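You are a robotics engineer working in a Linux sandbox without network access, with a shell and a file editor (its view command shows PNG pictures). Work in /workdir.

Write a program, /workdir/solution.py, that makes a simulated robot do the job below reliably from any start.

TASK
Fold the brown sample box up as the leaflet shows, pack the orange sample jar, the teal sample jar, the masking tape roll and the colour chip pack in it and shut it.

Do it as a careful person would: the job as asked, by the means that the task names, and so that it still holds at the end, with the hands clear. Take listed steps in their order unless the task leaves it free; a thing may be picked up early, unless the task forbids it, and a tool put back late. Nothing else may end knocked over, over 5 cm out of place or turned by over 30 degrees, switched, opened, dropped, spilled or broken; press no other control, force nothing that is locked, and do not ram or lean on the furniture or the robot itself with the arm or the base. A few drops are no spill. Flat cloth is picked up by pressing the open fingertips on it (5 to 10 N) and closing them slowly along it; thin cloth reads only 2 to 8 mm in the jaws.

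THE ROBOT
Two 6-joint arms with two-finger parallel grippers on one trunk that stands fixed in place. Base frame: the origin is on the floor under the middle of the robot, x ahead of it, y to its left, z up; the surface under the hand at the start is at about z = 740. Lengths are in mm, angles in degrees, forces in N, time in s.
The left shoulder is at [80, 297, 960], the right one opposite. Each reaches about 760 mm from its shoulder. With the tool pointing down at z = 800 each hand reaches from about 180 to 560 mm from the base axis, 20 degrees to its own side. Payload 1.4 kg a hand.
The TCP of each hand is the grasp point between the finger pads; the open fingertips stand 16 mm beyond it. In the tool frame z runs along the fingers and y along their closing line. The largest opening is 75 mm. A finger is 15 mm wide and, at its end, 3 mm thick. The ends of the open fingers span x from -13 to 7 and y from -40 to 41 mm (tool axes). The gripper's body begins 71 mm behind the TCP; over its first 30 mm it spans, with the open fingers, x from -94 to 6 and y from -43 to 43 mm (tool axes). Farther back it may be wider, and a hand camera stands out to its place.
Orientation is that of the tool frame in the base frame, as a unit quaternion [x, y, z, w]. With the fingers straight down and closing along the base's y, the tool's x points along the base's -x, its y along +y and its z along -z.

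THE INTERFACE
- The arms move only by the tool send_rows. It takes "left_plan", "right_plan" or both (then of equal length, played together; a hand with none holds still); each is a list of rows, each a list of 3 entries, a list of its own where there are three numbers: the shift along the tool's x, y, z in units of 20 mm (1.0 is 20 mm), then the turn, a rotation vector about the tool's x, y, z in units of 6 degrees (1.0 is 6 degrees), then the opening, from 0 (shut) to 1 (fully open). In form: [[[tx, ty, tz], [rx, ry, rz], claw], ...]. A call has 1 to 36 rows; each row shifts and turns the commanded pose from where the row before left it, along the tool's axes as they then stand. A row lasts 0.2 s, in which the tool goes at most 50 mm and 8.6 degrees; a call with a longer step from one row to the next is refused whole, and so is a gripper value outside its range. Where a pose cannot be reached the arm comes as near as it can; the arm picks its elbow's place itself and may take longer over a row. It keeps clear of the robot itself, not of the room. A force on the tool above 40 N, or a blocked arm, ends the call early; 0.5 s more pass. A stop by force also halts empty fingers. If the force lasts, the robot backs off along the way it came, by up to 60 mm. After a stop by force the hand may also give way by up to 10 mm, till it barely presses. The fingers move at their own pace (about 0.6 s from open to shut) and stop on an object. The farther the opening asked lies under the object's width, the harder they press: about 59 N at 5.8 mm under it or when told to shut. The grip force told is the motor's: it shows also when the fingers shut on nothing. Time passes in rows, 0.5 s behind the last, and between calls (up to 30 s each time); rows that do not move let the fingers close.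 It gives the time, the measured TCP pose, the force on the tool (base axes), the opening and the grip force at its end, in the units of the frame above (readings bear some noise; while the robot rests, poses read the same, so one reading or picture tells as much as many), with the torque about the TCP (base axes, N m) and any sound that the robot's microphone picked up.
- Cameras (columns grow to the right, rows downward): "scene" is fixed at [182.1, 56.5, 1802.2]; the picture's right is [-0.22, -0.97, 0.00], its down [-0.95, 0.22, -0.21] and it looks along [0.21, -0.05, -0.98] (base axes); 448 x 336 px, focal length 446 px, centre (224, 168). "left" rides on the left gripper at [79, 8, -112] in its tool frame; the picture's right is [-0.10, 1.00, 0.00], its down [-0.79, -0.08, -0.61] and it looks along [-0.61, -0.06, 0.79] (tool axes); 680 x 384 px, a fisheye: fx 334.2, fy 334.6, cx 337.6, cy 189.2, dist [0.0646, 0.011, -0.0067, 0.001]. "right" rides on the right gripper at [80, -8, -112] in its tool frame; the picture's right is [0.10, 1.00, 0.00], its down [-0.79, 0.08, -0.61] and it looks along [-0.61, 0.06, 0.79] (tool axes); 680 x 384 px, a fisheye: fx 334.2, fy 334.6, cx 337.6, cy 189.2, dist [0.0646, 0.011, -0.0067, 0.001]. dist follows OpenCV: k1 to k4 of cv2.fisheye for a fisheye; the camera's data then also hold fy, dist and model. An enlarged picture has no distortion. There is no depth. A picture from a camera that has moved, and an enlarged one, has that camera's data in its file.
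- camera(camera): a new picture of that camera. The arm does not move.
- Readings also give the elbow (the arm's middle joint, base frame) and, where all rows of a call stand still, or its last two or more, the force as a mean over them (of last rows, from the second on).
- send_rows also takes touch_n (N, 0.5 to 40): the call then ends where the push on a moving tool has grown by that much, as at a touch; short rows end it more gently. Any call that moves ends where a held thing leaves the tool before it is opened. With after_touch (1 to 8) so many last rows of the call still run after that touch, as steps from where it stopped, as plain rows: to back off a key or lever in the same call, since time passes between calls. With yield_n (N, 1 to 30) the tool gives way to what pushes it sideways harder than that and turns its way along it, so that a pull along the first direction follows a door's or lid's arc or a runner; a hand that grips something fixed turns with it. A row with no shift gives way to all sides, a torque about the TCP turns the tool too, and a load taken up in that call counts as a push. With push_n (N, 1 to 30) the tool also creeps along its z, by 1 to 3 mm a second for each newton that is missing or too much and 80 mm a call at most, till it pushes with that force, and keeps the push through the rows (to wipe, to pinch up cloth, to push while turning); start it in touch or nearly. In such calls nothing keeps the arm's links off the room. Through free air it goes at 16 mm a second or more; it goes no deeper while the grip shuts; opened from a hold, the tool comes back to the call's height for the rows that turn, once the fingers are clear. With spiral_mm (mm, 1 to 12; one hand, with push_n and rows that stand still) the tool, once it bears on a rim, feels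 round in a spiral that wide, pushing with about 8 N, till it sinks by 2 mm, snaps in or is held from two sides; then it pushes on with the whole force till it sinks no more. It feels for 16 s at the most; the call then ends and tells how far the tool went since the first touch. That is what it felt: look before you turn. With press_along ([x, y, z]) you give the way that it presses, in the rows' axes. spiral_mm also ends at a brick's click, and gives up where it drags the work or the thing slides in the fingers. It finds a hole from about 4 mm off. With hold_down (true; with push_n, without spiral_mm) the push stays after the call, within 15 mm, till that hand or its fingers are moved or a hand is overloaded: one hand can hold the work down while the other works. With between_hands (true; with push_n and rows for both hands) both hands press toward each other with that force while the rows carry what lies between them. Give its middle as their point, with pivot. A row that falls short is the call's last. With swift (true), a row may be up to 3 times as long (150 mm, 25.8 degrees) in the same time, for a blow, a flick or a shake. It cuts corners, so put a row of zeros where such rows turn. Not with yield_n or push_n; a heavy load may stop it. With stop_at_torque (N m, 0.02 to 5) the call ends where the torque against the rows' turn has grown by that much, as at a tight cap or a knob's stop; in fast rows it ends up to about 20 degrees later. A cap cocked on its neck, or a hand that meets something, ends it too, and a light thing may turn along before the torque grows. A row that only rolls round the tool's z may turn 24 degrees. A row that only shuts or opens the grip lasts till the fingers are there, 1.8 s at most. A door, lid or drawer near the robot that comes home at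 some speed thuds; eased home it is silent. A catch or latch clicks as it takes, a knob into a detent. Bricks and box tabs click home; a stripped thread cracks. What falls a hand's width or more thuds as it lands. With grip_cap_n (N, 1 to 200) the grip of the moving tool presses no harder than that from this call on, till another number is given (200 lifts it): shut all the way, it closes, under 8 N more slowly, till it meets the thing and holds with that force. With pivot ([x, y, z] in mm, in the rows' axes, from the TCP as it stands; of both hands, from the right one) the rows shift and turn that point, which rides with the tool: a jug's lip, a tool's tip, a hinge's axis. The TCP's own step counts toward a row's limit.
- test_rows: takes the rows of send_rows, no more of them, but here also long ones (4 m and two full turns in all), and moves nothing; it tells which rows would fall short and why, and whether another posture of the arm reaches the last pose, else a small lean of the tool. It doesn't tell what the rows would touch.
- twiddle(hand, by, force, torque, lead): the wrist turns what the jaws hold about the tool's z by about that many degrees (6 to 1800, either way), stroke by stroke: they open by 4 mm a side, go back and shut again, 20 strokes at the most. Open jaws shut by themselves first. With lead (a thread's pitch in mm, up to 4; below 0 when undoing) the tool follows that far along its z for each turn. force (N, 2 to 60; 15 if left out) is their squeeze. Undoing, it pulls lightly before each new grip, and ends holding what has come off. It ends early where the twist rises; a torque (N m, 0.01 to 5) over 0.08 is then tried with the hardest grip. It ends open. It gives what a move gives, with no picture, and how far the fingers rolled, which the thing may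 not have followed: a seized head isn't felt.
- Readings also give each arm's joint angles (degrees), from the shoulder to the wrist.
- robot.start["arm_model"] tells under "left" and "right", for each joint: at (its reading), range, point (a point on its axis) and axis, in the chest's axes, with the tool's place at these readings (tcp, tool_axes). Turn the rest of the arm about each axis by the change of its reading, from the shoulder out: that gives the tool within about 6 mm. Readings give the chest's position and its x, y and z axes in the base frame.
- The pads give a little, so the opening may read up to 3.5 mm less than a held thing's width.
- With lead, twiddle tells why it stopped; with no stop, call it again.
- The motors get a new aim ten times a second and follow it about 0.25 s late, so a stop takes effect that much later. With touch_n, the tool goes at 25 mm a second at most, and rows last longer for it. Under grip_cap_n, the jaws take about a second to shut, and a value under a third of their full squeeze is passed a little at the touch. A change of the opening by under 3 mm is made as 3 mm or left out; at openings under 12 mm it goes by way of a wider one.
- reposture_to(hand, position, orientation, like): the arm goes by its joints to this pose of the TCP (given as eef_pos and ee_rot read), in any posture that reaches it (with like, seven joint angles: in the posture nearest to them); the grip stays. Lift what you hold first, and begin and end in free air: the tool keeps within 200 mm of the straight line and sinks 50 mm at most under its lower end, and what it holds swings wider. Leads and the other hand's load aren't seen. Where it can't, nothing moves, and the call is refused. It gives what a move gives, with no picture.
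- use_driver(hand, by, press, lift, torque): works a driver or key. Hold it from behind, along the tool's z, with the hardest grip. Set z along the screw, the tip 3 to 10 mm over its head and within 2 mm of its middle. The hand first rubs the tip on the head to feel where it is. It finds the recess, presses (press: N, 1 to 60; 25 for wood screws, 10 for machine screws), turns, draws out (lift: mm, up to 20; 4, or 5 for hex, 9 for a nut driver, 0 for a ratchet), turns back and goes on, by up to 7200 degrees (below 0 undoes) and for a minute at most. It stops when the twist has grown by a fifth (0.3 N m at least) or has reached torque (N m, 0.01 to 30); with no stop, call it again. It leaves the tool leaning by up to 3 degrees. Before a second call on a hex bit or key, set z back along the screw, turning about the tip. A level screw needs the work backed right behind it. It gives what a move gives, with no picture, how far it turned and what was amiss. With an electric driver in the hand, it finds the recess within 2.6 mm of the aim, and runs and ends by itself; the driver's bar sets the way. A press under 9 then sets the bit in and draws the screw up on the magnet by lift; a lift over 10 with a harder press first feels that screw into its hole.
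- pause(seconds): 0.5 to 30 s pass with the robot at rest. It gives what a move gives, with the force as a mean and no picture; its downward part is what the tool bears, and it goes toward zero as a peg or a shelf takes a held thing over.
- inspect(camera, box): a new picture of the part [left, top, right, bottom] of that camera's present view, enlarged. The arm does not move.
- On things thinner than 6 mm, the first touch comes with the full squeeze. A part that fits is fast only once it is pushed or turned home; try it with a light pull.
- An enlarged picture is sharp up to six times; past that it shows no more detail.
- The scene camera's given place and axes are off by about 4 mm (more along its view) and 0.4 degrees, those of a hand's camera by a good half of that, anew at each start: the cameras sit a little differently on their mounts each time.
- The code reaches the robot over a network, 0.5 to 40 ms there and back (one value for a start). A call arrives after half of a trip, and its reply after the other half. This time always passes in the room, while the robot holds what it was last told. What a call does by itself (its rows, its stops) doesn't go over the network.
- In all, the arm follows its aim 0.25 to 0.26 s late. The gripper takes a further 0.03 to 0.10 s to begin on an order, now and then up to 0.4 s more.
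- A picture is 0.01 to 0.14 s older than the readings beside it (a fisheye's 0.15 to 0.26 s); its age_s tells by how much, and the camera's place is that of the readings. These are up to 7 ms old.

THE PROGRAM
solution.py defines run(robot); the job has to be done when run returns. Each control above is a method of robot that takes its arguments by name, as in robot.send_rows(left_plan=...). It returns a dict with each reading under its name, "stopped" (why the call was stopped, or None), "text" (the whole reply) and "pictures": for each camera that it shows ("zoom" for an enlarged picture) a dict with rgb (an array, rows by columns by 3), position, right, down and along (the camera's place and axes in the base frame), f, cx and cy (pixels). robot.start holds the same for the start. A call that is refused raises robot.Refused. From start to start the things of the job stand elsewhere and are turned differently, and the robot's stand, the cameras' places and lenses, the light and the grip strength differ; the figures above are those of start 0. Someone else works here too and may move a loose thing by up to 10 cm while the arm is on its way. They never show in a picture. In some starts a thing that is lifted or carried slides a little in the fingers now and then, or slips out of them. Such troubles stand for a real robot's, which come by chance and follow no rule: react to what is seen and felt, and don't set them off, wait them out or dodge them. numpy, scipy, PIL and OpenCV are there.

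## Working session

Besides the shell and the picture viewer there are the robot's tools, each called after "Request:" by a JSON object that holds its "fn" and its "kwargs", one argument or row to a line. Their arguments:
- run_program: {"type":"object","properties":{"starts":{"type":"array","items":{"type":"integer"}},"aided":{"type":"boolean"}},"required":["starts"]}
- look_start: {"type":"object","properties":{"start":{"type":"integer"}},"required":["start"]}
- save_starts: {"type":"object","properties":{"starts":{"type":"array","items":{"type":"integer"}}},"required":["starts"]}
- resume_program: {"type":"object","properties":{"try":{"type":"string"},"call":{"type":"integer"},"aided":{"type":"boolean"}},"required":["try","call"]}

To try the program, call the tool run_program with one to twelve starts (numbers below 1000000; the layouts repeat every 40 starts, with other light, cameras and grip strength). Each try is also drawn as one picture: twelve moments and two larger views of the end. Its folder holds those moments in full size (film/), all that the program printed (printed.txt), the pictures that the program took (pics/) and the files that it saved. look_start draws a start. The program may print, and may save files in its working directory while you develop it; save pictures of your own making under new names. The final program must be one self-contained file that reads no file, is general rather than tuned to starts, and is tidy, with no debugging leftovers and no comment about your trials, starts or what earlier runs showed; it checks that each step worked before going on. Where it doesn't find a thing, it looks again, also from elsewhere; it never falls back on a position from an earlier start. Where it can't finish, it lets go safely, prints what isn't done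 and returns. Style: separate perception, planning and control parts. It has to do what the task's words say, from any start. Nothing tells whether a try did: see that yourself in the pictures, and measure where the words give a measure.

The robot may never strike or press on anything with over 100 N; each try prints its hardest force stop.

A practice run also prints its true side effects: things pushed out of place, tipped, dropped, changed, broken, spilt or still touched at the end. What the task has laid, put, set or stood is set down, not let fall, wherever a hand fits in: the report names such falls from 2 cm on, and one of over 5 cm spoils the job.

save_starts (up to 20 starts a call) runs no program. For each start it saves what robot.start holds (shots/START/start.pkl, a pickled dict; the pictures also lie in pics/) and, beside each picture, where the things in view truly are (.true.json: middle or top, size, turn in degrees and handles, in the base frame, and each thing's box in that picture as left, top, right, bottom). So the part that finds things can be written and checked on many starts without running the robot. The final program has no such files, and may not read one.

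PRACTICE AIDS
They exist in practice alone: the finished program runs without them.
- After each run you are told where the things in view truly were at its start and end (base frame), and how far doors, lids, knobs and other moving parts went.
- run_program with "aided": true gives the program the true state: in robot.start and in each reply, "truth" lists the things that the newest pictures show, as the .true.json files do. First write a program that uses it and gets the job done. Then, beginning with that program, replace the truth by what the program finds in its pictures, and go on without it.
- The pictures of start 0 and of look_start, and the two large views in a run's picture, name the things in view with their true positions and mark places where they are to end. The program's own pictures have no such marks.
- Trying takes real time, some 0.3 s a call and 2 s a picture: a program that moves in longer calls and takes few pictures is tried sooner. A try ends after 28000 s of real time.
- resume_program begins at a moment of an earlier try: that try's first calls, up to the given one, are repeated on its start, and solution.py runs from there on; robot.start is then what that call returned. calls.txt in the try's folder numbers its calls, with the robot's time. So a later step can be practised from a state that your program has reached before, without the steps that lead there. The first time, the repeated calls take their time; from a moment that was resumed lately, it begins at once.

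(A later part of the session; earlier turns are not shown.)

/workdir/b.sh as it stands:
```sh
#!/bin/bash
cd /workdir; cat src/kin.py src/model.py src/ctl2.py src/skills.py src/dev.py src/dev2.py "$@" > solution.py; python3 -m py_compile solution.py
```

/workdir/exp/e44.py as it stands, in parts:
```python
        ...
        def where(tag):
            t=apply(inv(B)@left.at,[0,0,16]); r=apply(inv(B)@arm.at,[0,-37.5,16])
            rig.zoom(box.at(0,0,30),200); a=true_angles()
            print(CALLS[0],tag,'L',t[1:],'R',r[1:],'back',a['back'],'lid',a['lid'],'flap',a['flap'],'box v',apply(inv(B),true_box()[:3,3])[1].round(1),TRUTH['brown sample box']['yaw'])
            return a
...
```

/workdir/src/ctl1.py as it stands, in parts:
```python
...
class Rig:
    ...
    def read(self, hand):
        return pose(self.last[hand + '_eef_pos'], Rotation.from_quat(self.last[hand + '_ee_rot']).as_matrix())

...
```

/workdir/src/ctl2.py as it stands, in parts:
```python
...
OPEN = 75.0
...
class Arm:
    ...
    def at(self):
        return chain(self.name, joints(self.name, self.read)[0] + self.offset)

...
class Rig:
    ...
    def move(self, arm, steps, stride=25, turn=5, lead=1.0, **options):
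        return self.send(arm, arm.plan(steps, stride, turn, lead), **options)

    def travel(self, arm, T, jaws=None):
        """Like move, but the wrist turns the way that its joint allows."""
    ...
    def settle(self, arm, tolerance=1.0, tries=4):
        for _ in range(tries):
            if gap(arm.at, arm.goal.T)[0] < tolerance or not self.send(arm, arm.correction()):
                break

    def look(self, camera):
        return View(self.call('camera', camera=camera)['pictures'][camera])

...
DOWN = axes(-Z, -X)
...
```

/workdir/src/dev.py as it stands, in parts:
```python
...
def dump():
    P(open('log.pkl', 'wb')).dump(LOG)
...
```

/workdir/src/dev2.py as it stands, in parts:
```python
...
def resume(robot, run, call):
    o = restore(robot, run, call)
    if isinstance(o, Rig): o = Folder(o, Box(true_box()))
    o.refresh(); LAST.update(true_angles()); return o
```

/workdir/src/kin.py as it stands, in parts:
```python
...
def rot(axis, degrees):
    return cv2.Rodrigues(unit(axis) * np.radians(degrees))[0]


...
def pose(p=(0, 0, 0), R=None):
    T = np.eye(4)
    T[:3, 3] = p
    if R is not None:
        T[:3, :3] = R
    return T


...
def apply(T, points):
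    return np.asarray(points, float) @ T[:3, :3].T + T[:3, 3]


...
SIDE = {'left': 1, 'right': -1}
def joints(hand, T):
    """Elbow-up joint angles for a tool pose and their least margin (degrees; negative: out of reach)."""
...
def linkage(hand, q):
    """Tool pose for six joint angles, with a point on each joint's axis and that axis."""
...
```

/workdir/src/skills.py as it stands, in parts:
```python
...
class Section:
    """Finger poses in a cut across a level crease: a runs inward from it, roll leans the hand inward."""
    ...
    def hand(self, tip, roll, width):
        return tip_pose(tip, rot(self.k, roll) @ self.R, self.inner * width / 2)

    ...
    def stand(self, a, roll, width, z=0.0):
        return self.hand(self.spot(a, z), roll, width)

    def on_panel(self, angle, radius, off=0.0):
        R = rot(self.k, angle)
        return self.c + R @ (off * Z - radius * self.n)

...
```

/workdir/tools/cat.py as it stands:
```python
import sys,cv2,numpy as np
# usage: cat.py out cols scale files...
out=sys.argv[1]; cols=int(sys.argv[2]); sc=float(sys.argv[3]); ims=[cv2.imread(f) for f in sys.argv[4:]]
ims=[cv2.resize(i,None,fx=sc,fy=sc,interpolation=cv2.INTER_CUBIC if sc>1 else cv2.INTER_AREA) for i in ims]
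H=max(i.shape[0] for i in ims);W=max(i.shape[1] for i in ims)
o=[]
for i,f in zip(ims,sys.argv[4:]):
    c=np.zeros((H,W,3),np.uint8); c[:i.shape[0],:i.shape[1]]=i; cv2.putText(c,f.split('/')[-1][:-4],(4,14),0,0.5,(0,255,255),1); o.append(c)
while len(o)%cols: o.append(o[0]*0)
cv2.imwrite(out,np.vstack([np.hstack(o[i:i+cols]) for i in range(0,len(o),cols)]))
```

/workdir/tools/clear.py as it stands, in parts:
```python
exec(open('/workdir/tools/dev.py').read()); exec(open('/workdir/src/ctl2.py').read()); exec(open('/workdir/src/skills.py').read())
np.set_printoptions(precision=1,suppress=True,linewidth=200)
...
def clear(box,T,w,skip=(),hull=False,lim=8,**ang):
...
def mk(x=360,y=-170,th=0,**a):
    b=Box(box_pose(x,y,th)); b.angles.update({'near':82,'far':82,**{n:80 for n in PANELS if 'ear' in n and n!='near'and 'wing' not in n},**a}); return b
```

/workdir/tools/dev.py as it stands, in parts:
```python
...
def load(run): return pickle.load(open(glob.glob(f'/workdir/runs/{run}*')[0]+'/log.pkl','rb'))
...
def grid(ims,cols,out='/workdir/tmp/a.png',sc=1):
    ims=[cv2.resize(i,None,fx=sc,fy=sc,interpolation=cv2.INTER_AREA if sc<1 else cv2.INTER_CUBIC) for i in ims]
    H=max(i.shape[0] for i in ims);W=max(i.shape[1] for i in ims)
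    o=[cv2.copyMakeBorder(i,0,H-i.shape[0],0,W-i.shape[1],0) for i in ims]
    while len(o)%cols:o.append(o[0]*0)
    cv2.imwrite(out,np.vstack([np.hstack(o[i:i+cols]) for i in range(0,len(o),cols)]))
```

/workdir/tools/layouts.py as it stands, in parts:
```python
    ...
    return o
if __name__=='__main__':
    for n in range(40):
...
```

View /workdir/tmp/a.png

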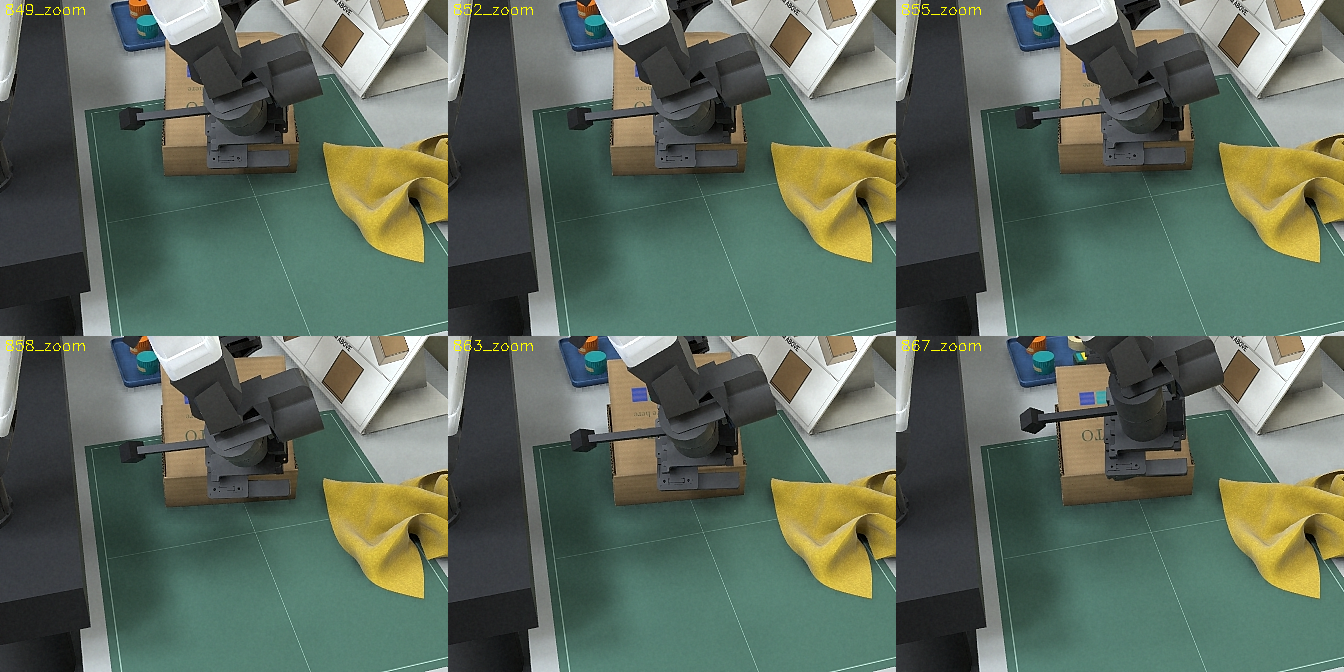

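```bash
cd /workdir && cat > tools/body.py <<'EOF'
exec(open('/workdir/tools/dev.py').read())
D=pickle.load(open('runs/061_start17/body.pkl','rb'))
D=[d for d in D if 'other arm' not in d[3]]
bad=np.array(['body' in d[3] for d in D])
def pts(h,T,q):
    _,P,_=linkage(h,q)
    o={'tip':apply(T,[0,0,16]),'rail+':apply(T,[-90,43,-77]),'rail-':apply(T,[-90,-43,-77]),'cam':apply(T,[86,0,-122]),'wrist':apply(T,[-44,0,-166]),'j4':P[3],'j5':P[4]}
    return {k:v*[1,-SIDE[h],1] for k,v in o.items()}
A=[pts(d[0],d[1],d[2]) for d in D]
def scat(p,lo,title):
    im=np.full((400,400,3),255,np.uint8)
    for k in range(0,600,100):
        cv2.line(im,(int(k*2/3),0),(int(k*2/3),400),(200,200,200)); cv2.line(im,(0,400-int(k*2/3)),(400,400-int(k*2/3)),(200,200,200))
    for a,b in zip((p-lo)*2/3,bad): cv2.circle(im,(int(a[0]),400-int(a[1])),1,(0,0,255) if b else (0,160,0),-1)
    cv2.putText(im,title+str(lo),(5,15),0,0.5,(0,0,0)); return im
if __name__=='__main__':
    grid([scat(np.array([a[k] for a in A])[:,ix],lo,k) for ix,lo in (([0,1],[0,-500]),([0,2],[0,600])) for k in ('tip','cam','wrist','j4')],4)
EOF
python3 tools/body.py
```

```text
(no output)
```

View /workdir/tmp/a.png

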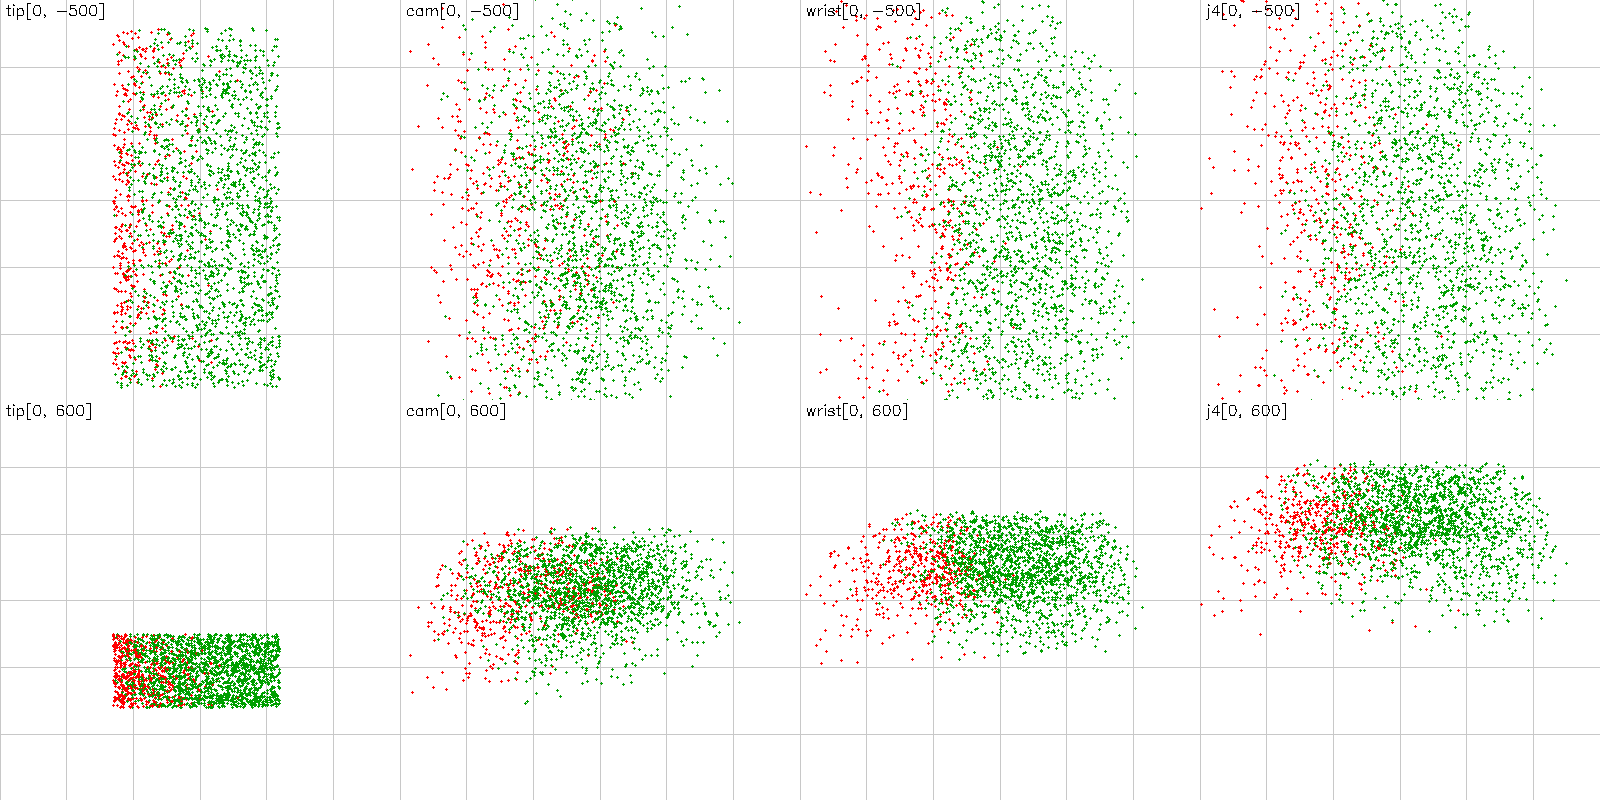

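```bash
cd /workdir && cat > tools/body2.py <<'EOF'
exec(open('/workdir/tools/body.py').read().split("def scat")[0])
from scipy.optimize import minimize
Ts=np.array([d[1] for d in D]); S=np.array([-SIDE[d[0]] for d in D])
J5=np.array([a['j5'] for a in A]); J4=np.array([a['j4'] for a in A])
def dist(P,b):
    d=np.stack([P[:,0]-b[0],np.abs(P[:,1])-b[1],np.maximum(b[2]-P[:,2],P[:,2]-b[3])],1)
    return np.linalg.norm(np.maximum(d,0),axis=1)+np.minimum(d.max(1),0)
def clr(p):
    b=p[:4]; o=[]
    for x,z,r in p[4:-2].reshape(-1,3):
        o.append(dist(Ts[:,:3,3]+x*Ts[:,:3,0]+z*Ts[:,:3,2],b)-r)
    o.append(dist(J5,b)-p[-2]); o.append(dist(J4,b)-p[-1])
    return np.array(o)
def loss(p,s):
    c=-3*np.log(np.exp(-clr(p)/3).sum(0)); return np.logaddexp(0,np.where(bad,c,-c)/s).sum()+1e-4*((p-p0)**2).sum()
p0=np.array([140,420,880,910, -44,-80,80, 86,-122,30, -44,-166,60, -100,-166,50, 60,50.])
p=p0
for s in (10,5,3): p=minimize(loss,p,args=(s,),method='L-BFGS-B',options=dict(eps=0.05)).x
c=clr(p); m=c.min(0); print(p.round()); print('miss',(bad&(m>0)).sum(),'false',(~bad&(m<0)).sum(),bad.sum(),np.sort(m[bad])[-12:],np.sort(m[~bad])[:8]); print(np.bincount(c.argmin(0)[bad&(m>-25)]))
EOF
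python3 tools/body2.py
```

```text
[ 152.  422.  800.  848.  -15.  -19.   56.   83. -123.   29.  -50. -193.   26.  -41.  -69.   79.   38.   43.]
miss 41 false 40 498 [ 4.74  5.    5.29  5.83  6.55  6.76  9.86 21.4  23.22 30.05 31.65 35.37] [-18.75 -17.73 -15.51 -14.39 -11.94 -10.82  -9.59  -8.92]
[ 86  59   1 126]
```

```bash
cd /workdir && cat > tools/body2.py <<'EOF'
exec(open('/workdir/tools/body.py').read().split("def scat")[0])
from scipy.optimize import minimize
Ts=np.array([d[1] for d in D]); S=np.array([-SIDE[d[0]] for d in D])
J5=np.array([a['j5'] for a in A]); J4=np.array([a['j4'] for a in A])
def dist(P,b):
    d=np.stack([P[:,0]-b[0],np.abs(P[:,1])-b[1],P[:,2]-b[2]],1)
    slab=np.linalg.norm(np.maximum(d,0),axis=1)+np.minimum(d.max(1),0)
    col=np.hypot(P[:,0]-b[4],np.abs(P[:,1])-300)-b[3]
    return np.minimum(slab,col)
def clr(p):
    b=p[:5]; o=[]
    for x,z,r in p[5:-2].reshape(-1,3):
        o.append(dist(Ts[:,:3,3]+x*Ts[:,:3,0]+z*Ts[:,:3,2],b)-r)
    o.append(dist(J5,b)-p[-2]); o.append(dist(J4,b)-p[-1])
    return np.array(o)
def loss(p,s):
    c=-2*np.log(np.exp(-clr(p)/2).sum(0)); return np.logaddexp(0,np.where(bad,c,-c)/s).sum()+1e-4*((p-p0)**2).sum()
p0=np.array([152,422,850,60,70, -15,-19,56, 83,-123,29, -44,-166,50, -41,-69,79, 40,40.])
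p=p0
for s in (10,5,3): p=minimize(loss,p,args=(s,),method='L-BFGS-B',options=dict(eps=0.05)).x
c=clr(p); m=c.min(0); print(p.round()); print('miss',(bad&(m>0)).sum(),'false',(~bad&(m<0)).sum(),bad.sum(),np.sort(m[bad])[-12:],np.sort(m[~bad])[:8]); print(np.bincount(c.argmin(0)[bad&(m>-25)]))
for i in np.argsort(-m*bad)[:8]: print(m[i].round(),D[i][0],D[i][2].round(),A[i]['tip'].round(),A[i]['wrist'].round(),A[i]['cam'].round(),re.search('short by [^;]*',D[i][3])[0],D[i][3][28:45])
EOF
python3 tools/body2.py
```

```text
[ 152.  424.  847.   25.   84.  -15.  -13.   53.   87. -121.   27.  -57. -191.   23.  -41.  -68.   79.   36.   23.]
miss 40 false 38 498 [3.92 4.   4.22 4.68 4.82 5.03 5.35 5.64 6.06 6.53 6.63 9.46] [-19.45 -16.57 -16.4  -15.34 -13.04 -10.21  -9.68  -9.44]
[ 68  64   1 129   0   1]
9.0 right [ 49.  20. 126.  33.  78.  97.] [200. -13. 796.] [255. -73. 964.] [164.  28. 949.] short by 5.0 mm and 1.0 degrees  row 5 (row 5: th
7.0 right [ 70.  29. 107.  54. 120.  11.] [234. -70. 830.] [181.  25. 982.] [ 135. -101.  955.] short by 6.0 mm and 2.0 degrees  row 5 (row 5: th
7.0 right [ 55.   9. 139.  15.  90. -63.] [265. -80. 794.] [213. -84. 974.] [ 282. -187.  915.] short by 5.0 mm and 3.0 degrees  row 5 (row 5: th
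6.0 right [ 24.  -9. 146.  37.  61. -21.] [ 192. -158.  841.] [ 242. -218. 1011.] [ 146. -282.  935.] short by 5.0 mm and 1.0 degrees  row 5 (row 5: th
6.0 left [-29.  27. 138.  46.  48. -42.] [ 209. -266.  795.] [ 256. -406.  910.] [ 125. -375.  881.] short by 6.0 mm and 2.0 degrees row 5 (row 5: the
5.0 right [ 44.  41. 139.  38. 138. -80.] [ 283. -312.  790.] [ 211. -153.  857.] [ 309. -223.  923.] short by 3.0 mm and 6.0 degrees  row 5 (row 5: th
5.0 right [ 18. -14. 146.  41.  98.  15.] [ 225. -263.  838.] [ 240. -243. 1024.] [ 118. -253.  961.] short by 13.0 mm and 1.0 degrees  row 5 (row 5: th
5.0 right [-42.  -1. 151.  26.  70. -88.] [ 227. -424.  783.] [ 204. -431.  969.] [ 134. -512.  883.] short by 7.0 mm and 2.0 degrees  row 5 (row 5: th
```

```bash
cd /workdir
cat > tools/feas.py <<'EOF'
exec(open('/workdir/tools/clear.py').read())
def body(hand,T):
    P=apply(T,[[-15,0,-13],[87,0,-121],[-41,0,-68]])
    d=np.maximum(np.c_[P[:,0]-152,P[:,2]-847],0); c=(np.linalg.norm(d,axis=1)-[53,27,79]).min()
    w=apply(T,[-44,0,-166]); return min(c,np.hypot(w[0]-84,abs(w[1])-300)-61)
def room(hand,Ts): return min(min(joints(hand,T)[1],(body(hand,T)-8)/2) for T in Ts)
def wall_poses(cut,last=60):
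    held=lambda r: cut.hand(cut.on_panel(90+r,cut.length-18),r,0)
    return [cut.stand(7,-2.5,70,15),cut.stand(-2.5,20,50),cut.stand(-2.5,42,50),held(25),held(45),held(last),held(-2)]
def best_wall(box,name,L,alongs,hands=('right',),pitches=(0,),last=60):
    return max((room(h,wall_poses(Section(box,name,L,a,c,p),last)),h[0],a,c,p) for h in hands for a in alongs for c in (1,-1) for p in pitches)
if __name__=='__main__':
  for name,L,al in (('near',53.5,(-20,0,20)),('far',53.5,(-20,0,20)),('near wing',45.1,(-238,)),('far wing',45.1,(-238,))):
    for th in (-30,-15,0,15,30):
        print(name,th)
        for y in (-100,-160,-220,-280):
            print('  ',y,' '.join('%4.0f%s%2d'%(lambda b:(b[0],b[1],b[3]))(best_wall(mk(x,y,th),name,L,al)) for x in (300,330,360,390,420,450,480,520)))
EOF
python3 tools/feas.py
```

```text
near -30
   -100   -8r-1    2r-1   -2r-1  -12r-1  -28r-1  -30r-1  -33r-1  -35r 1
   -160   -8r-1    2r-1   -1r-1  -10r-1  -24r-1  -32r-1  -33r-1  -36r 1
   -220   -8r-1    2r-1   -2r-1  -10r-1  -22r-1  -22r 1  -35r-1  -37r 1
   -280   -8r-1    1r-1   -4r-1  -11r 1  -13r 1  -23r 1  -37r-1  -39r 1
near -15
   -100  -21r-1   -9r-1  -14r-1  -29r 1  -25r 1  -35r-1  -37r 1  -39r 1
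   -160  -21r-1   -6r-1  -10r-1  -17r 1  -19r 1  -37r-1  -38r-1  -39r 1
   -220  -21r-1   -6r-1   -7r 1  -10r 1  -19r 1  -37r 1  -38r-1  -40r 1
   -280  -21r-1   -6r-1   -5r 1  -12r 1  -21r 1  -39r-1  -39r-1  -41r 1
near 0
   -100  -31r 1  -16r-1  -13r 1  -23r 1  -38r-1  -39r-1  -40r 1  -53r 1
   -160  -31r 1  -16r 1   -9r 1  -18r 1  -33r 1  -39r-1  -40r-1  -47r 1
   -220  -31r 1  -16r 1   -8r 1  -16r 1  -29r 1  -40r-1  -40r-1  -45r 1
   -280  -31r 1  -16r 1   -8r 1  -16r 1  -29r 1  -40r-1  -41r-1  -45r 1
near 15
   -100  -21r 1  -12r 1  -21r 1  -39r-1  -40r-1  -40r-1  -44r 1  -63r 1
   -160  -21r 1   -7r 1  -15r 1  -26r 1  -40r-1  -40r-1  -41r-1  -55r 1
   -220  -21r 1   -6r 1  -11r-1  -20r-1  -36r-1  -40r 1  -41r 1  -47r-1
   -280  -21r 1   -6r 1   -7r-1  -15r-1  -25r-1  -40r 1  -40r 1  -41r-1
near 30
   -100  -10r 1  -18r 1  -28r 1  -40r-1  -41r 1  -41r 1  -47r-1  -64r-1
   -160   -8r 1   -9r 1  -16r-1  -26r-1  -40r 1  -40r 1  -41r 1  -50r-1
   -220   -8r 1   -4r 1   -8r-1  -15r-1  -25r-1  -39r 1  -39r 1  -41r-1
   -280   -8r 1   -1r 1   -4r-1   -9r-1  -17r-1  -29r-1  -38r 1  -40r-1
far -30
   -100   15r 1   28r 1   30r 1   26r 1   12r 1   -2r 1  -17r 1  -18r-1
   -160   15r 1   30r 1   32r 1   34r 1   19r 1    5r 1  -10r 1  -10r-1
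   -220   15r 1   30r 1   35r 1   35r 1   23r 1    9r 1   -3r-1   -5r-1
   -280   15r 1   24r 1   30r 1   32r 1   24r 1    9r 1    5r-1   -8r-1
far -15
   -100   20r 1   32r 1   31r 1   17r 1    3r 1   -5r-1   -3r-1  -23r-1
   -160   20r 1   35r 1   34r 1   27r 1   12r 1    3r-1    1r-1  -19r-1
   -220   20r 1   25r 1   30r 1   29r 1   18r 1   12r-1    2r-1  -18r-1
   -280    8r 1   13r 1   17r 1   22r 1   20r 1   14r-1   -1r-1  -20r-1
far 0
   -100   25r 1   32r 1   24r 1   11r 1    9r-1   -2r-1  -17r-1  -36r-1
   -160   23r 1   27r 1   28r 1   22r 1   15r-1    4r-1  -11r-1  -31r-1
   -220    8r 1   11r 1   15r 1   19r 1   16r 1    6r-1   -9r-1  -29r-1
   -280  -15r 1   -6r 1    2r 1    9r 1   16r 1    6r-1   -9r-1  -28r-1
far 15
   -100   19r 1   26r 1   20r 1   15r-1    1r-1  -13r-1  -27r-1  -46r-1
   -160    9r 1   11r 1   14r 1   17r 1    9r-1   -5r-1  -19r-1  -39r-1
   -220  -13r 1   -5r 1    2r-1   10r-1   15r-1    3r 1  -12r 1  -31r 1
   -280   -7r-1    2r-1    9r-1   16r-1   18r-1   10r 1   -4r 1  -24r 1
far 30
   -100   10r 1   13r 1   16r 1    8r-1   -5r 1  -17r 1  -30r 1  -48r 1
   -160   -8r 1    2r-1   10r-1   18r-1   11r 1   -2r 1  -16r 1  -33r 1
   -220   -2r-1    7r-1   15r-1   22r-1   16r-1   11r 1   -3r 1  -22r 1
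   -280   14r-1   20r-1   26r-1   29r-1   22r-1   11r 1    6r 1  -13r 1
near wing -30
   -100  -44r 1  -44r 1  -40r-1  -25r-1  -10r-1    1r-1   -6r-1  -10r 1
   -160  -44r 1  -44r 1  -40r-1  -25r-1  -10r-1   -3r-1   -6r 1  -16r 1
   -220  -44r 1  -44r 1  -40r-1  -25r-1  -10r-1   -8r-1  -13r 1  -26r 1
   -280  -44r 1  -44r 1  -40r-1  -25r-1  -10r-1  -15r-1  -24r-1  -40r-1
near wing -15
   -100  -44r 1  -37r-1  -22r-1   -7r-1   -6r 1  -14r 1  -24r 1  -40r-1
   -160  -44r 1  -37r-1  -22r-1   -7r-1  -10r-1  -19r-1  -36r 1  -40r-1
   -220  -44r 1  -37r-1  -22r-1   -7r-1  -14r-1  -25r-1  -40r 1  -40r 1
   -280  -44r 1  -37r-1  -22r-1  -13r-1  -22r-1  -39r 1  -39r 1  -41r-1
near wing 0
   -100  -29r 1  -14r 1   -7r-1  -15r-1  -27r-1  -40r 1  -40r 1  -44r-1
   -160  -29r 1  -14r 1   -8r-1  -16r-1  -28r-1  -39r 1  -40r 1  -45r-1
   -220  -29r 1  -14r 1  -10r-1  -19r-1  -38r 1  -39r 1  -40r-1  -49r-1
   -280  -29r 1  -17r 1  -16r-1  -27r-1  -37r 1  -39r-1  -40r-1  -56r-1
near wing 15
   -100   -4r-1  -11r-1  -21r-1  -39r 1  -39r 1  -40r-1  -47r-1  -67r-1
   -160   -9r 1  -10r-1  -20r-1  -38r 1  -38r 1  -40r-1  -47r-1  -67r-1
   -220  -12r 1  -22r-1  -21r-1  -36r 1  -38r-1  -39r-1  -49r-1  -69r-1
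   -280  -20r 1  -32r-1  -28r-1  -36r 1  -37r-1  -40r-1  -54r-1  -74r-1
near wing 30
   -100  -14r-1  -25r-1  -37r 1  -39r-1  -39r-1  -53r-1  -67r-1  -87r-1
   -160  -23r-1  -21r-1  -36r 1  -38r-1  -38r-1  -50r-1  -64r-1  -84r-1
   -220  -32r 1  -32r-1  -33r 1  -36r-1  -36r-1  -49r-1  -64r-1  -84r-1
   -280  -29r 1  -30r 1  -37r 1  -35r-1  -37r-1  -52r-1  -67r-1  -87r-1
far wing -30
   -100  -23r 1  -18r 1  -18r 1   -4r 1   11r 1   18r 1   23r 1   30r 1
   -160 -150r-1  -58r 1  -36r 1  -19r 1   -6r 1    4r 1   12r 1   21r 1
   -220  -43r-1  -35r-1  -31r-1  -24r-1  -12r 1   -1r 1    8r 1   17r 1
   -280  -43r-1  -28r-1  -13r-1   -1r-1    2r-1    7r-1   11r-1    9r-1
far wing -15
   -100  -52r 1  -33r 1  -19r 1   -7r 1    2r 1   10r 1   17r 1    7r-1
   -160  -29r-1  -23r-1  -15r-1   -7r-1    0r-1    7r-1   14r 1   -1r-1
   -220  -10r-1    4r-1    5r-1    8r-1   12r-1   17r-1   11r 1   -8r 1
   -280  -10r-1    5r-1   20r-1   23r-1   17r-1   15r 1    1r 1  -17r 1
far wing 0
   -100  -16r-1   -7r-1    1r-1    9r-1   15r-1    9r 1   -6r 1  -26r 1
   -160    6r-1   10r-1   14r-1   18r-1   13r-1    7r 1   -8r 1  -27r 1
   -220   24r-1   27r-1   28r-1   17r-1   12r 1    2r 1  -12r 1  -32r 1
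   -280   26r-1   29r-1   17r-1    4r-1    4r 1   -6r 1  -20r 1  -39r 1
far wing 15
   -100   14r-1   19r-1   18r-1   15r 1   -0r 1  -15r 1  -30r 1  -50r 1
   -160   28r-1   29r-1   14r-1    8r 1    1r 1  -14r 1  -29r 1  -49r 1
   -220   34r-1   21r-1    7r-1   -0r 1   -2r 1  -17r 1  -31r 1  -51r 1
   -280   23r-1   10r-1   -4r-1   -8r 1   -8r 1  -22r 1  -37r 1  -56r 1
far wing 30
   -100   21r-1    6r-1    5r 1   -6r 1  -20r 1  -35r 1  -50r 1  -69r 1
   -160   21r-1    6r-1   -4r 1   -3r 1  -17r 1  -32r 1  -47r 1  -67r 1
   -220   16r-1    2r-1  -12r 1  -11r 1  -17r 1  -31r 1  -46r 1  -66r 1
   -280    9r-1   -6r-1  -20r-1  -18r 1  -19r 1  -34r 1  -49r 1  -69r 1
```

```bash
cd /workdir && cat > tools/feas2.py <<'EOF'
__name__='x'; exec(open('/workdir/tools/feas.py').read())
for name,L,al in (('near',53.5,(-25,25)),('near wing',45.1,(-238,))):
    for th in (-30,-15,0,15):
        print(name,th)
        for y in (-100,-160,-220,-280):
            print('  ',y,' '.join('%4.0f%s%2d %3d'%(lambda b:(b[0],b[1],b[3],b[4]))(best_wall(mk(x,y,th),name,L,al,('right','left'),(-30,-15,0,15,30),58)) for x in (330,360,390,420,450,480,520)))
EOF
python3 tools/feas2.py
```

```text
near -30
   -100    3r-1   0   11r-1  15   19r-1  30   27r-1  30   21r-1  30   11r-1  30  -12r-1  30
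   -160    4r-1   0   11r-1  15   19r-1  30   19r-1  30   10r-1  30    1r-1  30  -17r-1  30
   -220    3r-1   0    8r-1  15   15r-1  30    8r-1  30    0r-1  30   -8r 1  30   -7r 1  30
   -280    1r-1   0    4r-1  30    6r-1  30    7r 1  30    2r 1  30   -4r 1  30  -16r 1  30
near -15
   -100   -9r-1  15    3r-1  30   10r-1  30    1r-1  30  -10r 1  30   -8r 1  30  -25r 1  30
   -160   -5r-1   0    3r-1  30    5r-1  30    4r 1  30   -1r 1  30   -9r 1  30  -29r 1  30
   -220   -5r-1   0    3r-1  30    7r 1  30    2r 1  30   -5r 1  30  -15r 1  30  -32r-1  30
   -280   -5r-1 -15    1r-1  30    3r 1  30   -4r 1  30  -12r 1  30  -23r 1  30  -36r-1  30
near 0
   -100  -15r 1  30   -0r 1  30    1r 1  30   -6r 1  30  -17r 1  30  -26l-1 -30  -34r 1  30
   -160  -15r 1  30   -0r 1  30    0r 1  30   -7r 1  30  -18r 1  30  -35r-1  30  -36r 1  30
   -220  -15r 1  30   -0r 1  30   -3r 1  30  -10r 1  30  -20r 1  30  -37r 1  30  -38r 1  30
   -280  -15r 1  30   -0r 1  30   -7r 1  30  -15r 1  30  -26r 1  30  -39r 1  30  -39r 1  30
near 15
   -100   -0r 1  30    3l 1 -30   12l 1 -30   -1l 1 -30  -15l 1 -30  -30l 1 -30  -34l-1 -30
   -160   -0r 1  30   -3r 1  30    1l 1 -30  -13l 1 -30  -27l 1 -30  -39r 1  30  -40r 1  30
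   -220   -2r 1  30   -3l 1 -30  -10r-1 -30  -18r-1 -30  -30r-1 -30  -39r-1 -30  -39r-1 -30
   -280   -3r 1  15   -3r 1 -30   -2r-1 -30   -9r-1 -30  -17r-1 -30  -34r-1 -30  -37r-1 -30
near wing -30
   -100  -44r 1  30  -30r-1 -30  -15r-1 -30   -0r-1 -30    3r-1   0    2r-1  15    9r 1  30
   -160  -44r 1  30  -30r-1 -30  -15r-1 -30   -0r-1 -30   -0r-1   0   -1r-1  30   -1r 1  30
   -220  -44r 1  30  -30r-1 -30  -15r-1 -30   -0r-1 -30   -5r-1 -30   -7r 1  15  -12r 1  30
   -280  -44r 1  30  -30r-1 -30  -15r-1 -30   -0r-1 -30   -7r-1 -30  -15r-1 -30  -29r 1  30
near wing -15
   -100  -32r-1 -30  -17r-1 -30   -2r-1 -30   -3r-1  30   -4r 1  30  -10r 1  30  -22r 1  30
   -160  -32r-1 -30  -17r-1 -30   -2r-1 -30   -4r-1 -30  -12r-1 -30  -21r 1  30  -39r 1  15
   -220  -32r-1 -30  -17r-1 -30   -2r-1 -30   -3r-1 -30  -11r-1 -30  -21r-1 -30  -38r-1 -30
   -280  -32r-1 -30  -17r-1 -30   -2r-1 -30   -3r-1 -30  -12r-1 -30  -23r-1 -30  -37r-1 -30
near wing 0
   -100  -13r 1  30    1r-1 -30   -6r-1 -30  -14r-1 -30  -25r-1 -30  -39r-1 -30  -39r-1 -30
   -160  -13r 1  30    2r-1 -30   -2r-1 -30  -10r-1 -30  -19r-1 -30  -37r-1 -30  -38r-1 -30
   -220  -13r-1 -30    2r-1 -30    1r-1 -30   -7r-1 -30  -16r-1 -30  -35r-1 -30  -36r-1 -30
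   -280  -13r-1 -30    1r 1 -30    2r-1 -30   -5r-1 -30  -16r-1 -30  -32r 1 -30  -33r-1 -30
near wing 15
   -100    3r-1 -30   -3r-1 -30  -11r-1 -30  -21r-1 -30  -36r-1 -30  -36r-1 -30  -41r-1 -30
   -160    9r-1 -30    3r-1 -30   -4r-1 -30  -13r-1 -30  -33r 1 -30  -33r-1 -30  -35r-1 -30
   -220    6r 1 -30   -3r 1 -30   -3r-1 -30   -7r-1 -30  -22r-1 -30  -30r-1 -30  -33r-1 -30
   -280   12r 1 -30    2r 1 -30  -13r 1 -30  -14r-1 -30  -18r-1 -30  -26r-1 -30  -33r-1 -30
```

```bash
cd /workdir && cat tools/tops.py; python3 tools/tops.py 0 5 10 13 17 20 28 30 39
```

```text
exec(open('/workdir/tools/dev.py').read())
import json
ims=[]
S=0.36
xx,yy=np.meshgrid(np.arange(900,100,-1/S),np.arange(450,-850,-1/S),indexing='ij')
P=np.stack([xx,yy,0*xx+741],-1)
for s in map(int,sys.argv[1:]):
    st=pickle.load(open(f'/workdir/shots/{s}/start.pkl','rb'))
    im=np.zeros(xx.shape+(3,),np.uint8)
    for c in ('left','right','scene'):
        v=View(st['pictures'][c]);p=v.project(P).astype('f');H,W=v.rgb.shape[:2]
        m=(p[...,0]>0)&(p[...,0]<W-1)&(p[...,1]>0)&(p[...,1]<H-1)&(apply(inv(v.T),P)[...,2]>50)
        im[m]=cv2.remap(v.rgb,p[...,0],p[...,1],cv2.INTER_LINEAR)[m]
    im=im[:,:,::-1].copy()
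    for x in (200,400,600,800):
        for y in (200,0,-200,-400,-600,-800): cv2.drawMarker(im,(int((450-y)*S),int((900-x)*S)),(0,0,255),0,5)
    cv2.putText(im,str(s),(5,15),0,0.5,(0,255,255));ims.append(im)
grid(ims,4)
```

View /workdir/tmp/a.png

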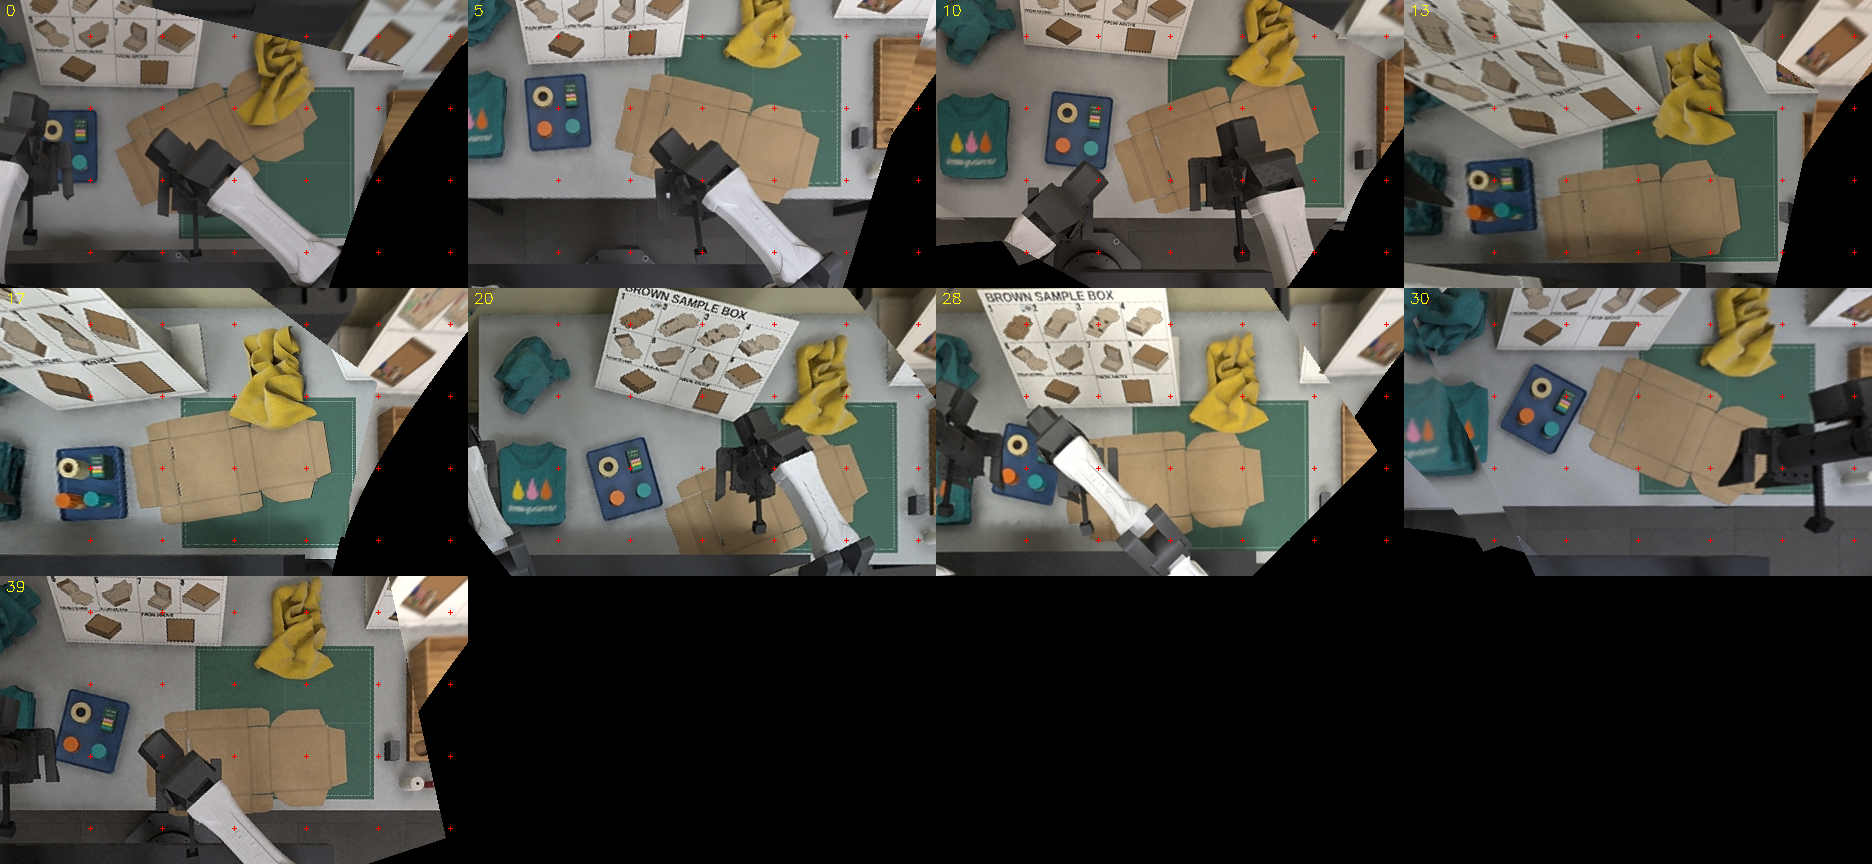

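```bash
cd /workdir && ls runs/0[2-5]*/pics/*right.png runs/0[2-5]*/pics/*left.png 2>/dev/null | tr '\n' ' '; cat > exp/e48.py <<'EOF'
def run(robot):
    f = resume(robot,'044',423); box=f.box; rig=f.rig; arm=f.arm
    try:
        for (u,v,z,yaw,lean) in ((0,-10,150,0,0),(0,0,150,-90,0),(0,0,150,90,0),(-30,40,110,90,0),(-20,-40,200,0,-15)):
            T=pose(box.at(u,v,z),box.B[:3,:3]@rot(Z,yaw)@rot(Y,lean)@DOWN)
            if joints('right',T)[1]<3: print('skip',u,v,z,yaw); continue
            rig.move(arm,[pose([*arm.goal.T[:2,3],max(arm.goal.T[2,3],860)],arm.goal.T[:3,:3])])
            rig.travel(arm,T,OPEN); rig.settle(arm); rig.look('right')
    except Failure as e: print(e)
    finally: dump()
EOF
./b.sh exp/e48.py
```

```text
runs/048_start17/pics/600_right.png runs/049_start17/pics/602_right.png runs/050_start17/pics/603_right.png runs/054_start17/pics/603_right.png 
```

Request:
{"fn": "resume_program", "kwargs": {
  "try": "044_start17",
  "call": 423,
  "aided": true
}}

```text
start 17: the program ran to its end; ended at 813 s after 35 calls; force stops 0; side effects: none; picture: runs/062_start17/film.png
truly, at the start (base frame, mm): brown sample box middle [404.0, -114.0, 741.0], turned -171.0 degrees; orange sample jar middle [305.0, 228.0, 759.0], turned -87.0 degrees; brown sample box inside top [404.0, -115.0, 743.0], turned -171.0 degrees; teal sample jar middle [309.0, 152.0, 759.0], turned -87.0 degrees; masking tape roll middle [395.0, 231.0, 753.0], turned -177.0 degrees; colour chip pack middle [399.0, 155.0, 753.0], turned -87.0 degrees; brown sample box right front ear middle [270.0, -21.0, 741.0], turned to -0.0 degrees (shut 90.0, open 0.0); picking tray middle [355.0, 193.0, 747.0], turned -87.0 degrees; brown sample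 box right side middle [287.0, -132.0, 741.0], turned to -0.0 degrees (shut 90.0, open 0.0); brown sample box front wall middle [386.0, -2.0, 741.0], turned to -0.0 degrees (shut 90.0, open 0.0); brown sample box wall top middle [382.0, 28.0, 741.0], turned to 0.0 degrees (shut 90.0, open 0.0); brown sample box inner wall middle [377.0, 57.0, 741.0], turned to 0.0 degrees (shut 90.0, open 0.0); folded teal t-shirt middle [364.0, 478.0, 792.0], turned -90.0 degrees; brown sample box right back ear middle [305.0, -243.0, 741.0], turned to 0.0 degrees (shut 90.0, open 0.0); folded teal t-shirt middle [377.0, 477.0, 771.0], turned -89.0 degrees; folded teal t-shirt middle [368.0, 480.0, 750.0], turned -91.0 degrees
truly, at the end (base frame, mm): brown sample box middle [392.0, -173.0, 742.0], turned 176.0 degrees; orange sample jar middle [305.0, 228.0, 759.0], turned -87.0 degrees; brown sample box inside top [392.0, -175.0, 743.0], turned 176.0 degrees; teal sample jar middle [309.0, 152.0, 759.0], turned -87.0 degrees; masking tape roll middle [395.0, 231.0, 753.0], turned -177.0 degrees; colour chip pack middle [399.0, 155.0, 753.0], turned -87.0 degrees; picking tray middle [355.0, 193.0, 747.0], turned -87.0 degrees; brown sample box right back ear middle [321.0, -252.0, 770.0], turned to 87.4 degrees (shut 90.0, open 0.0); brown sample box right side middle [299.0, -166.0, 768.0], turned to 85.2 degrees (shut 90.0, open 0.0); brown sample box left back ear middle [450.0, -262.0, 770.0], turned to 87.1 degrees (shut 90.0, open 0.0); brown sample box left side middle [486.0, -180.0, 768.0], turned to 85.1 degrees (shut 90.0, open 0.0); brown sample box back wall middle [383.0, -286.0, 741.0], turned to 0.0 degrees (shut 90.0, open 0.0); brown sample box right front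 ear middle [335.0, -81.0, 770.0], turned to 82.8 degrees (shut 90.0, open 0.0); brown sample box left front ear middle [463.0, -93.0, 770.0], turned to 86.5 degrees (shut 90.0, open 0.0); brown sample box front wall middle [401.0, -60.0, 742.0], turned to 0.0 degrees (shut 90.0, open 0.0); brown sample box lid middle [375.0, -393.0, 741.0], turned to 0.0 degrees (shut 90.0, open 0.0)
truly, parts that move: brown sample box right front ear turns from 90 (shut) to 0 (open) degrees: -0 at the start, -28.9 to 142.2 on the way, 82.8 at the end; brown sample box right side turns from 90 (shut) to 0 (open) degrees: -0 at the start, -0 to 148.5 on the way, 85.2 at the end; brown sample box front wall turns from 90 (shut) to 0 (open) degrees: -0 at the start, -0.3 to 0.7 on the way, 0 at the end; brown sample box wall top turns from 90 (shut) to 0 (open) degrees: 0 at the start, -0.2 to 3.2 on the way, -0.2 at the end; brown sample box inner wall turns from 90 (shut) to 0 (open) degrees: 0 at the start, 0 to 41.5 on the way, 19.2 at the end; brown sample box right back ear turns from 90 (shut) to 0 (open) degrees: 0 at the start, -29.3 to 147 on the way, 87.4 at the end; brown sample box back wall turns from 90 (shut) to 0 (open) degrees: -0 at the start, -0.3 to 0.4 on the way, 0 at the end; brown sample box left side turns from 90 (shut) to 0 (open) degrees: -0 at the start, -0 to 149.2 on the way, 85.1 at the end
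```

```bash
cd /workdir && python3 tools/cat.py tmp/a.png 2 1.3 runs/062_start17/pics/*right.png runs/048_start17/pics/600_right.png
```

```text
(no output)
```

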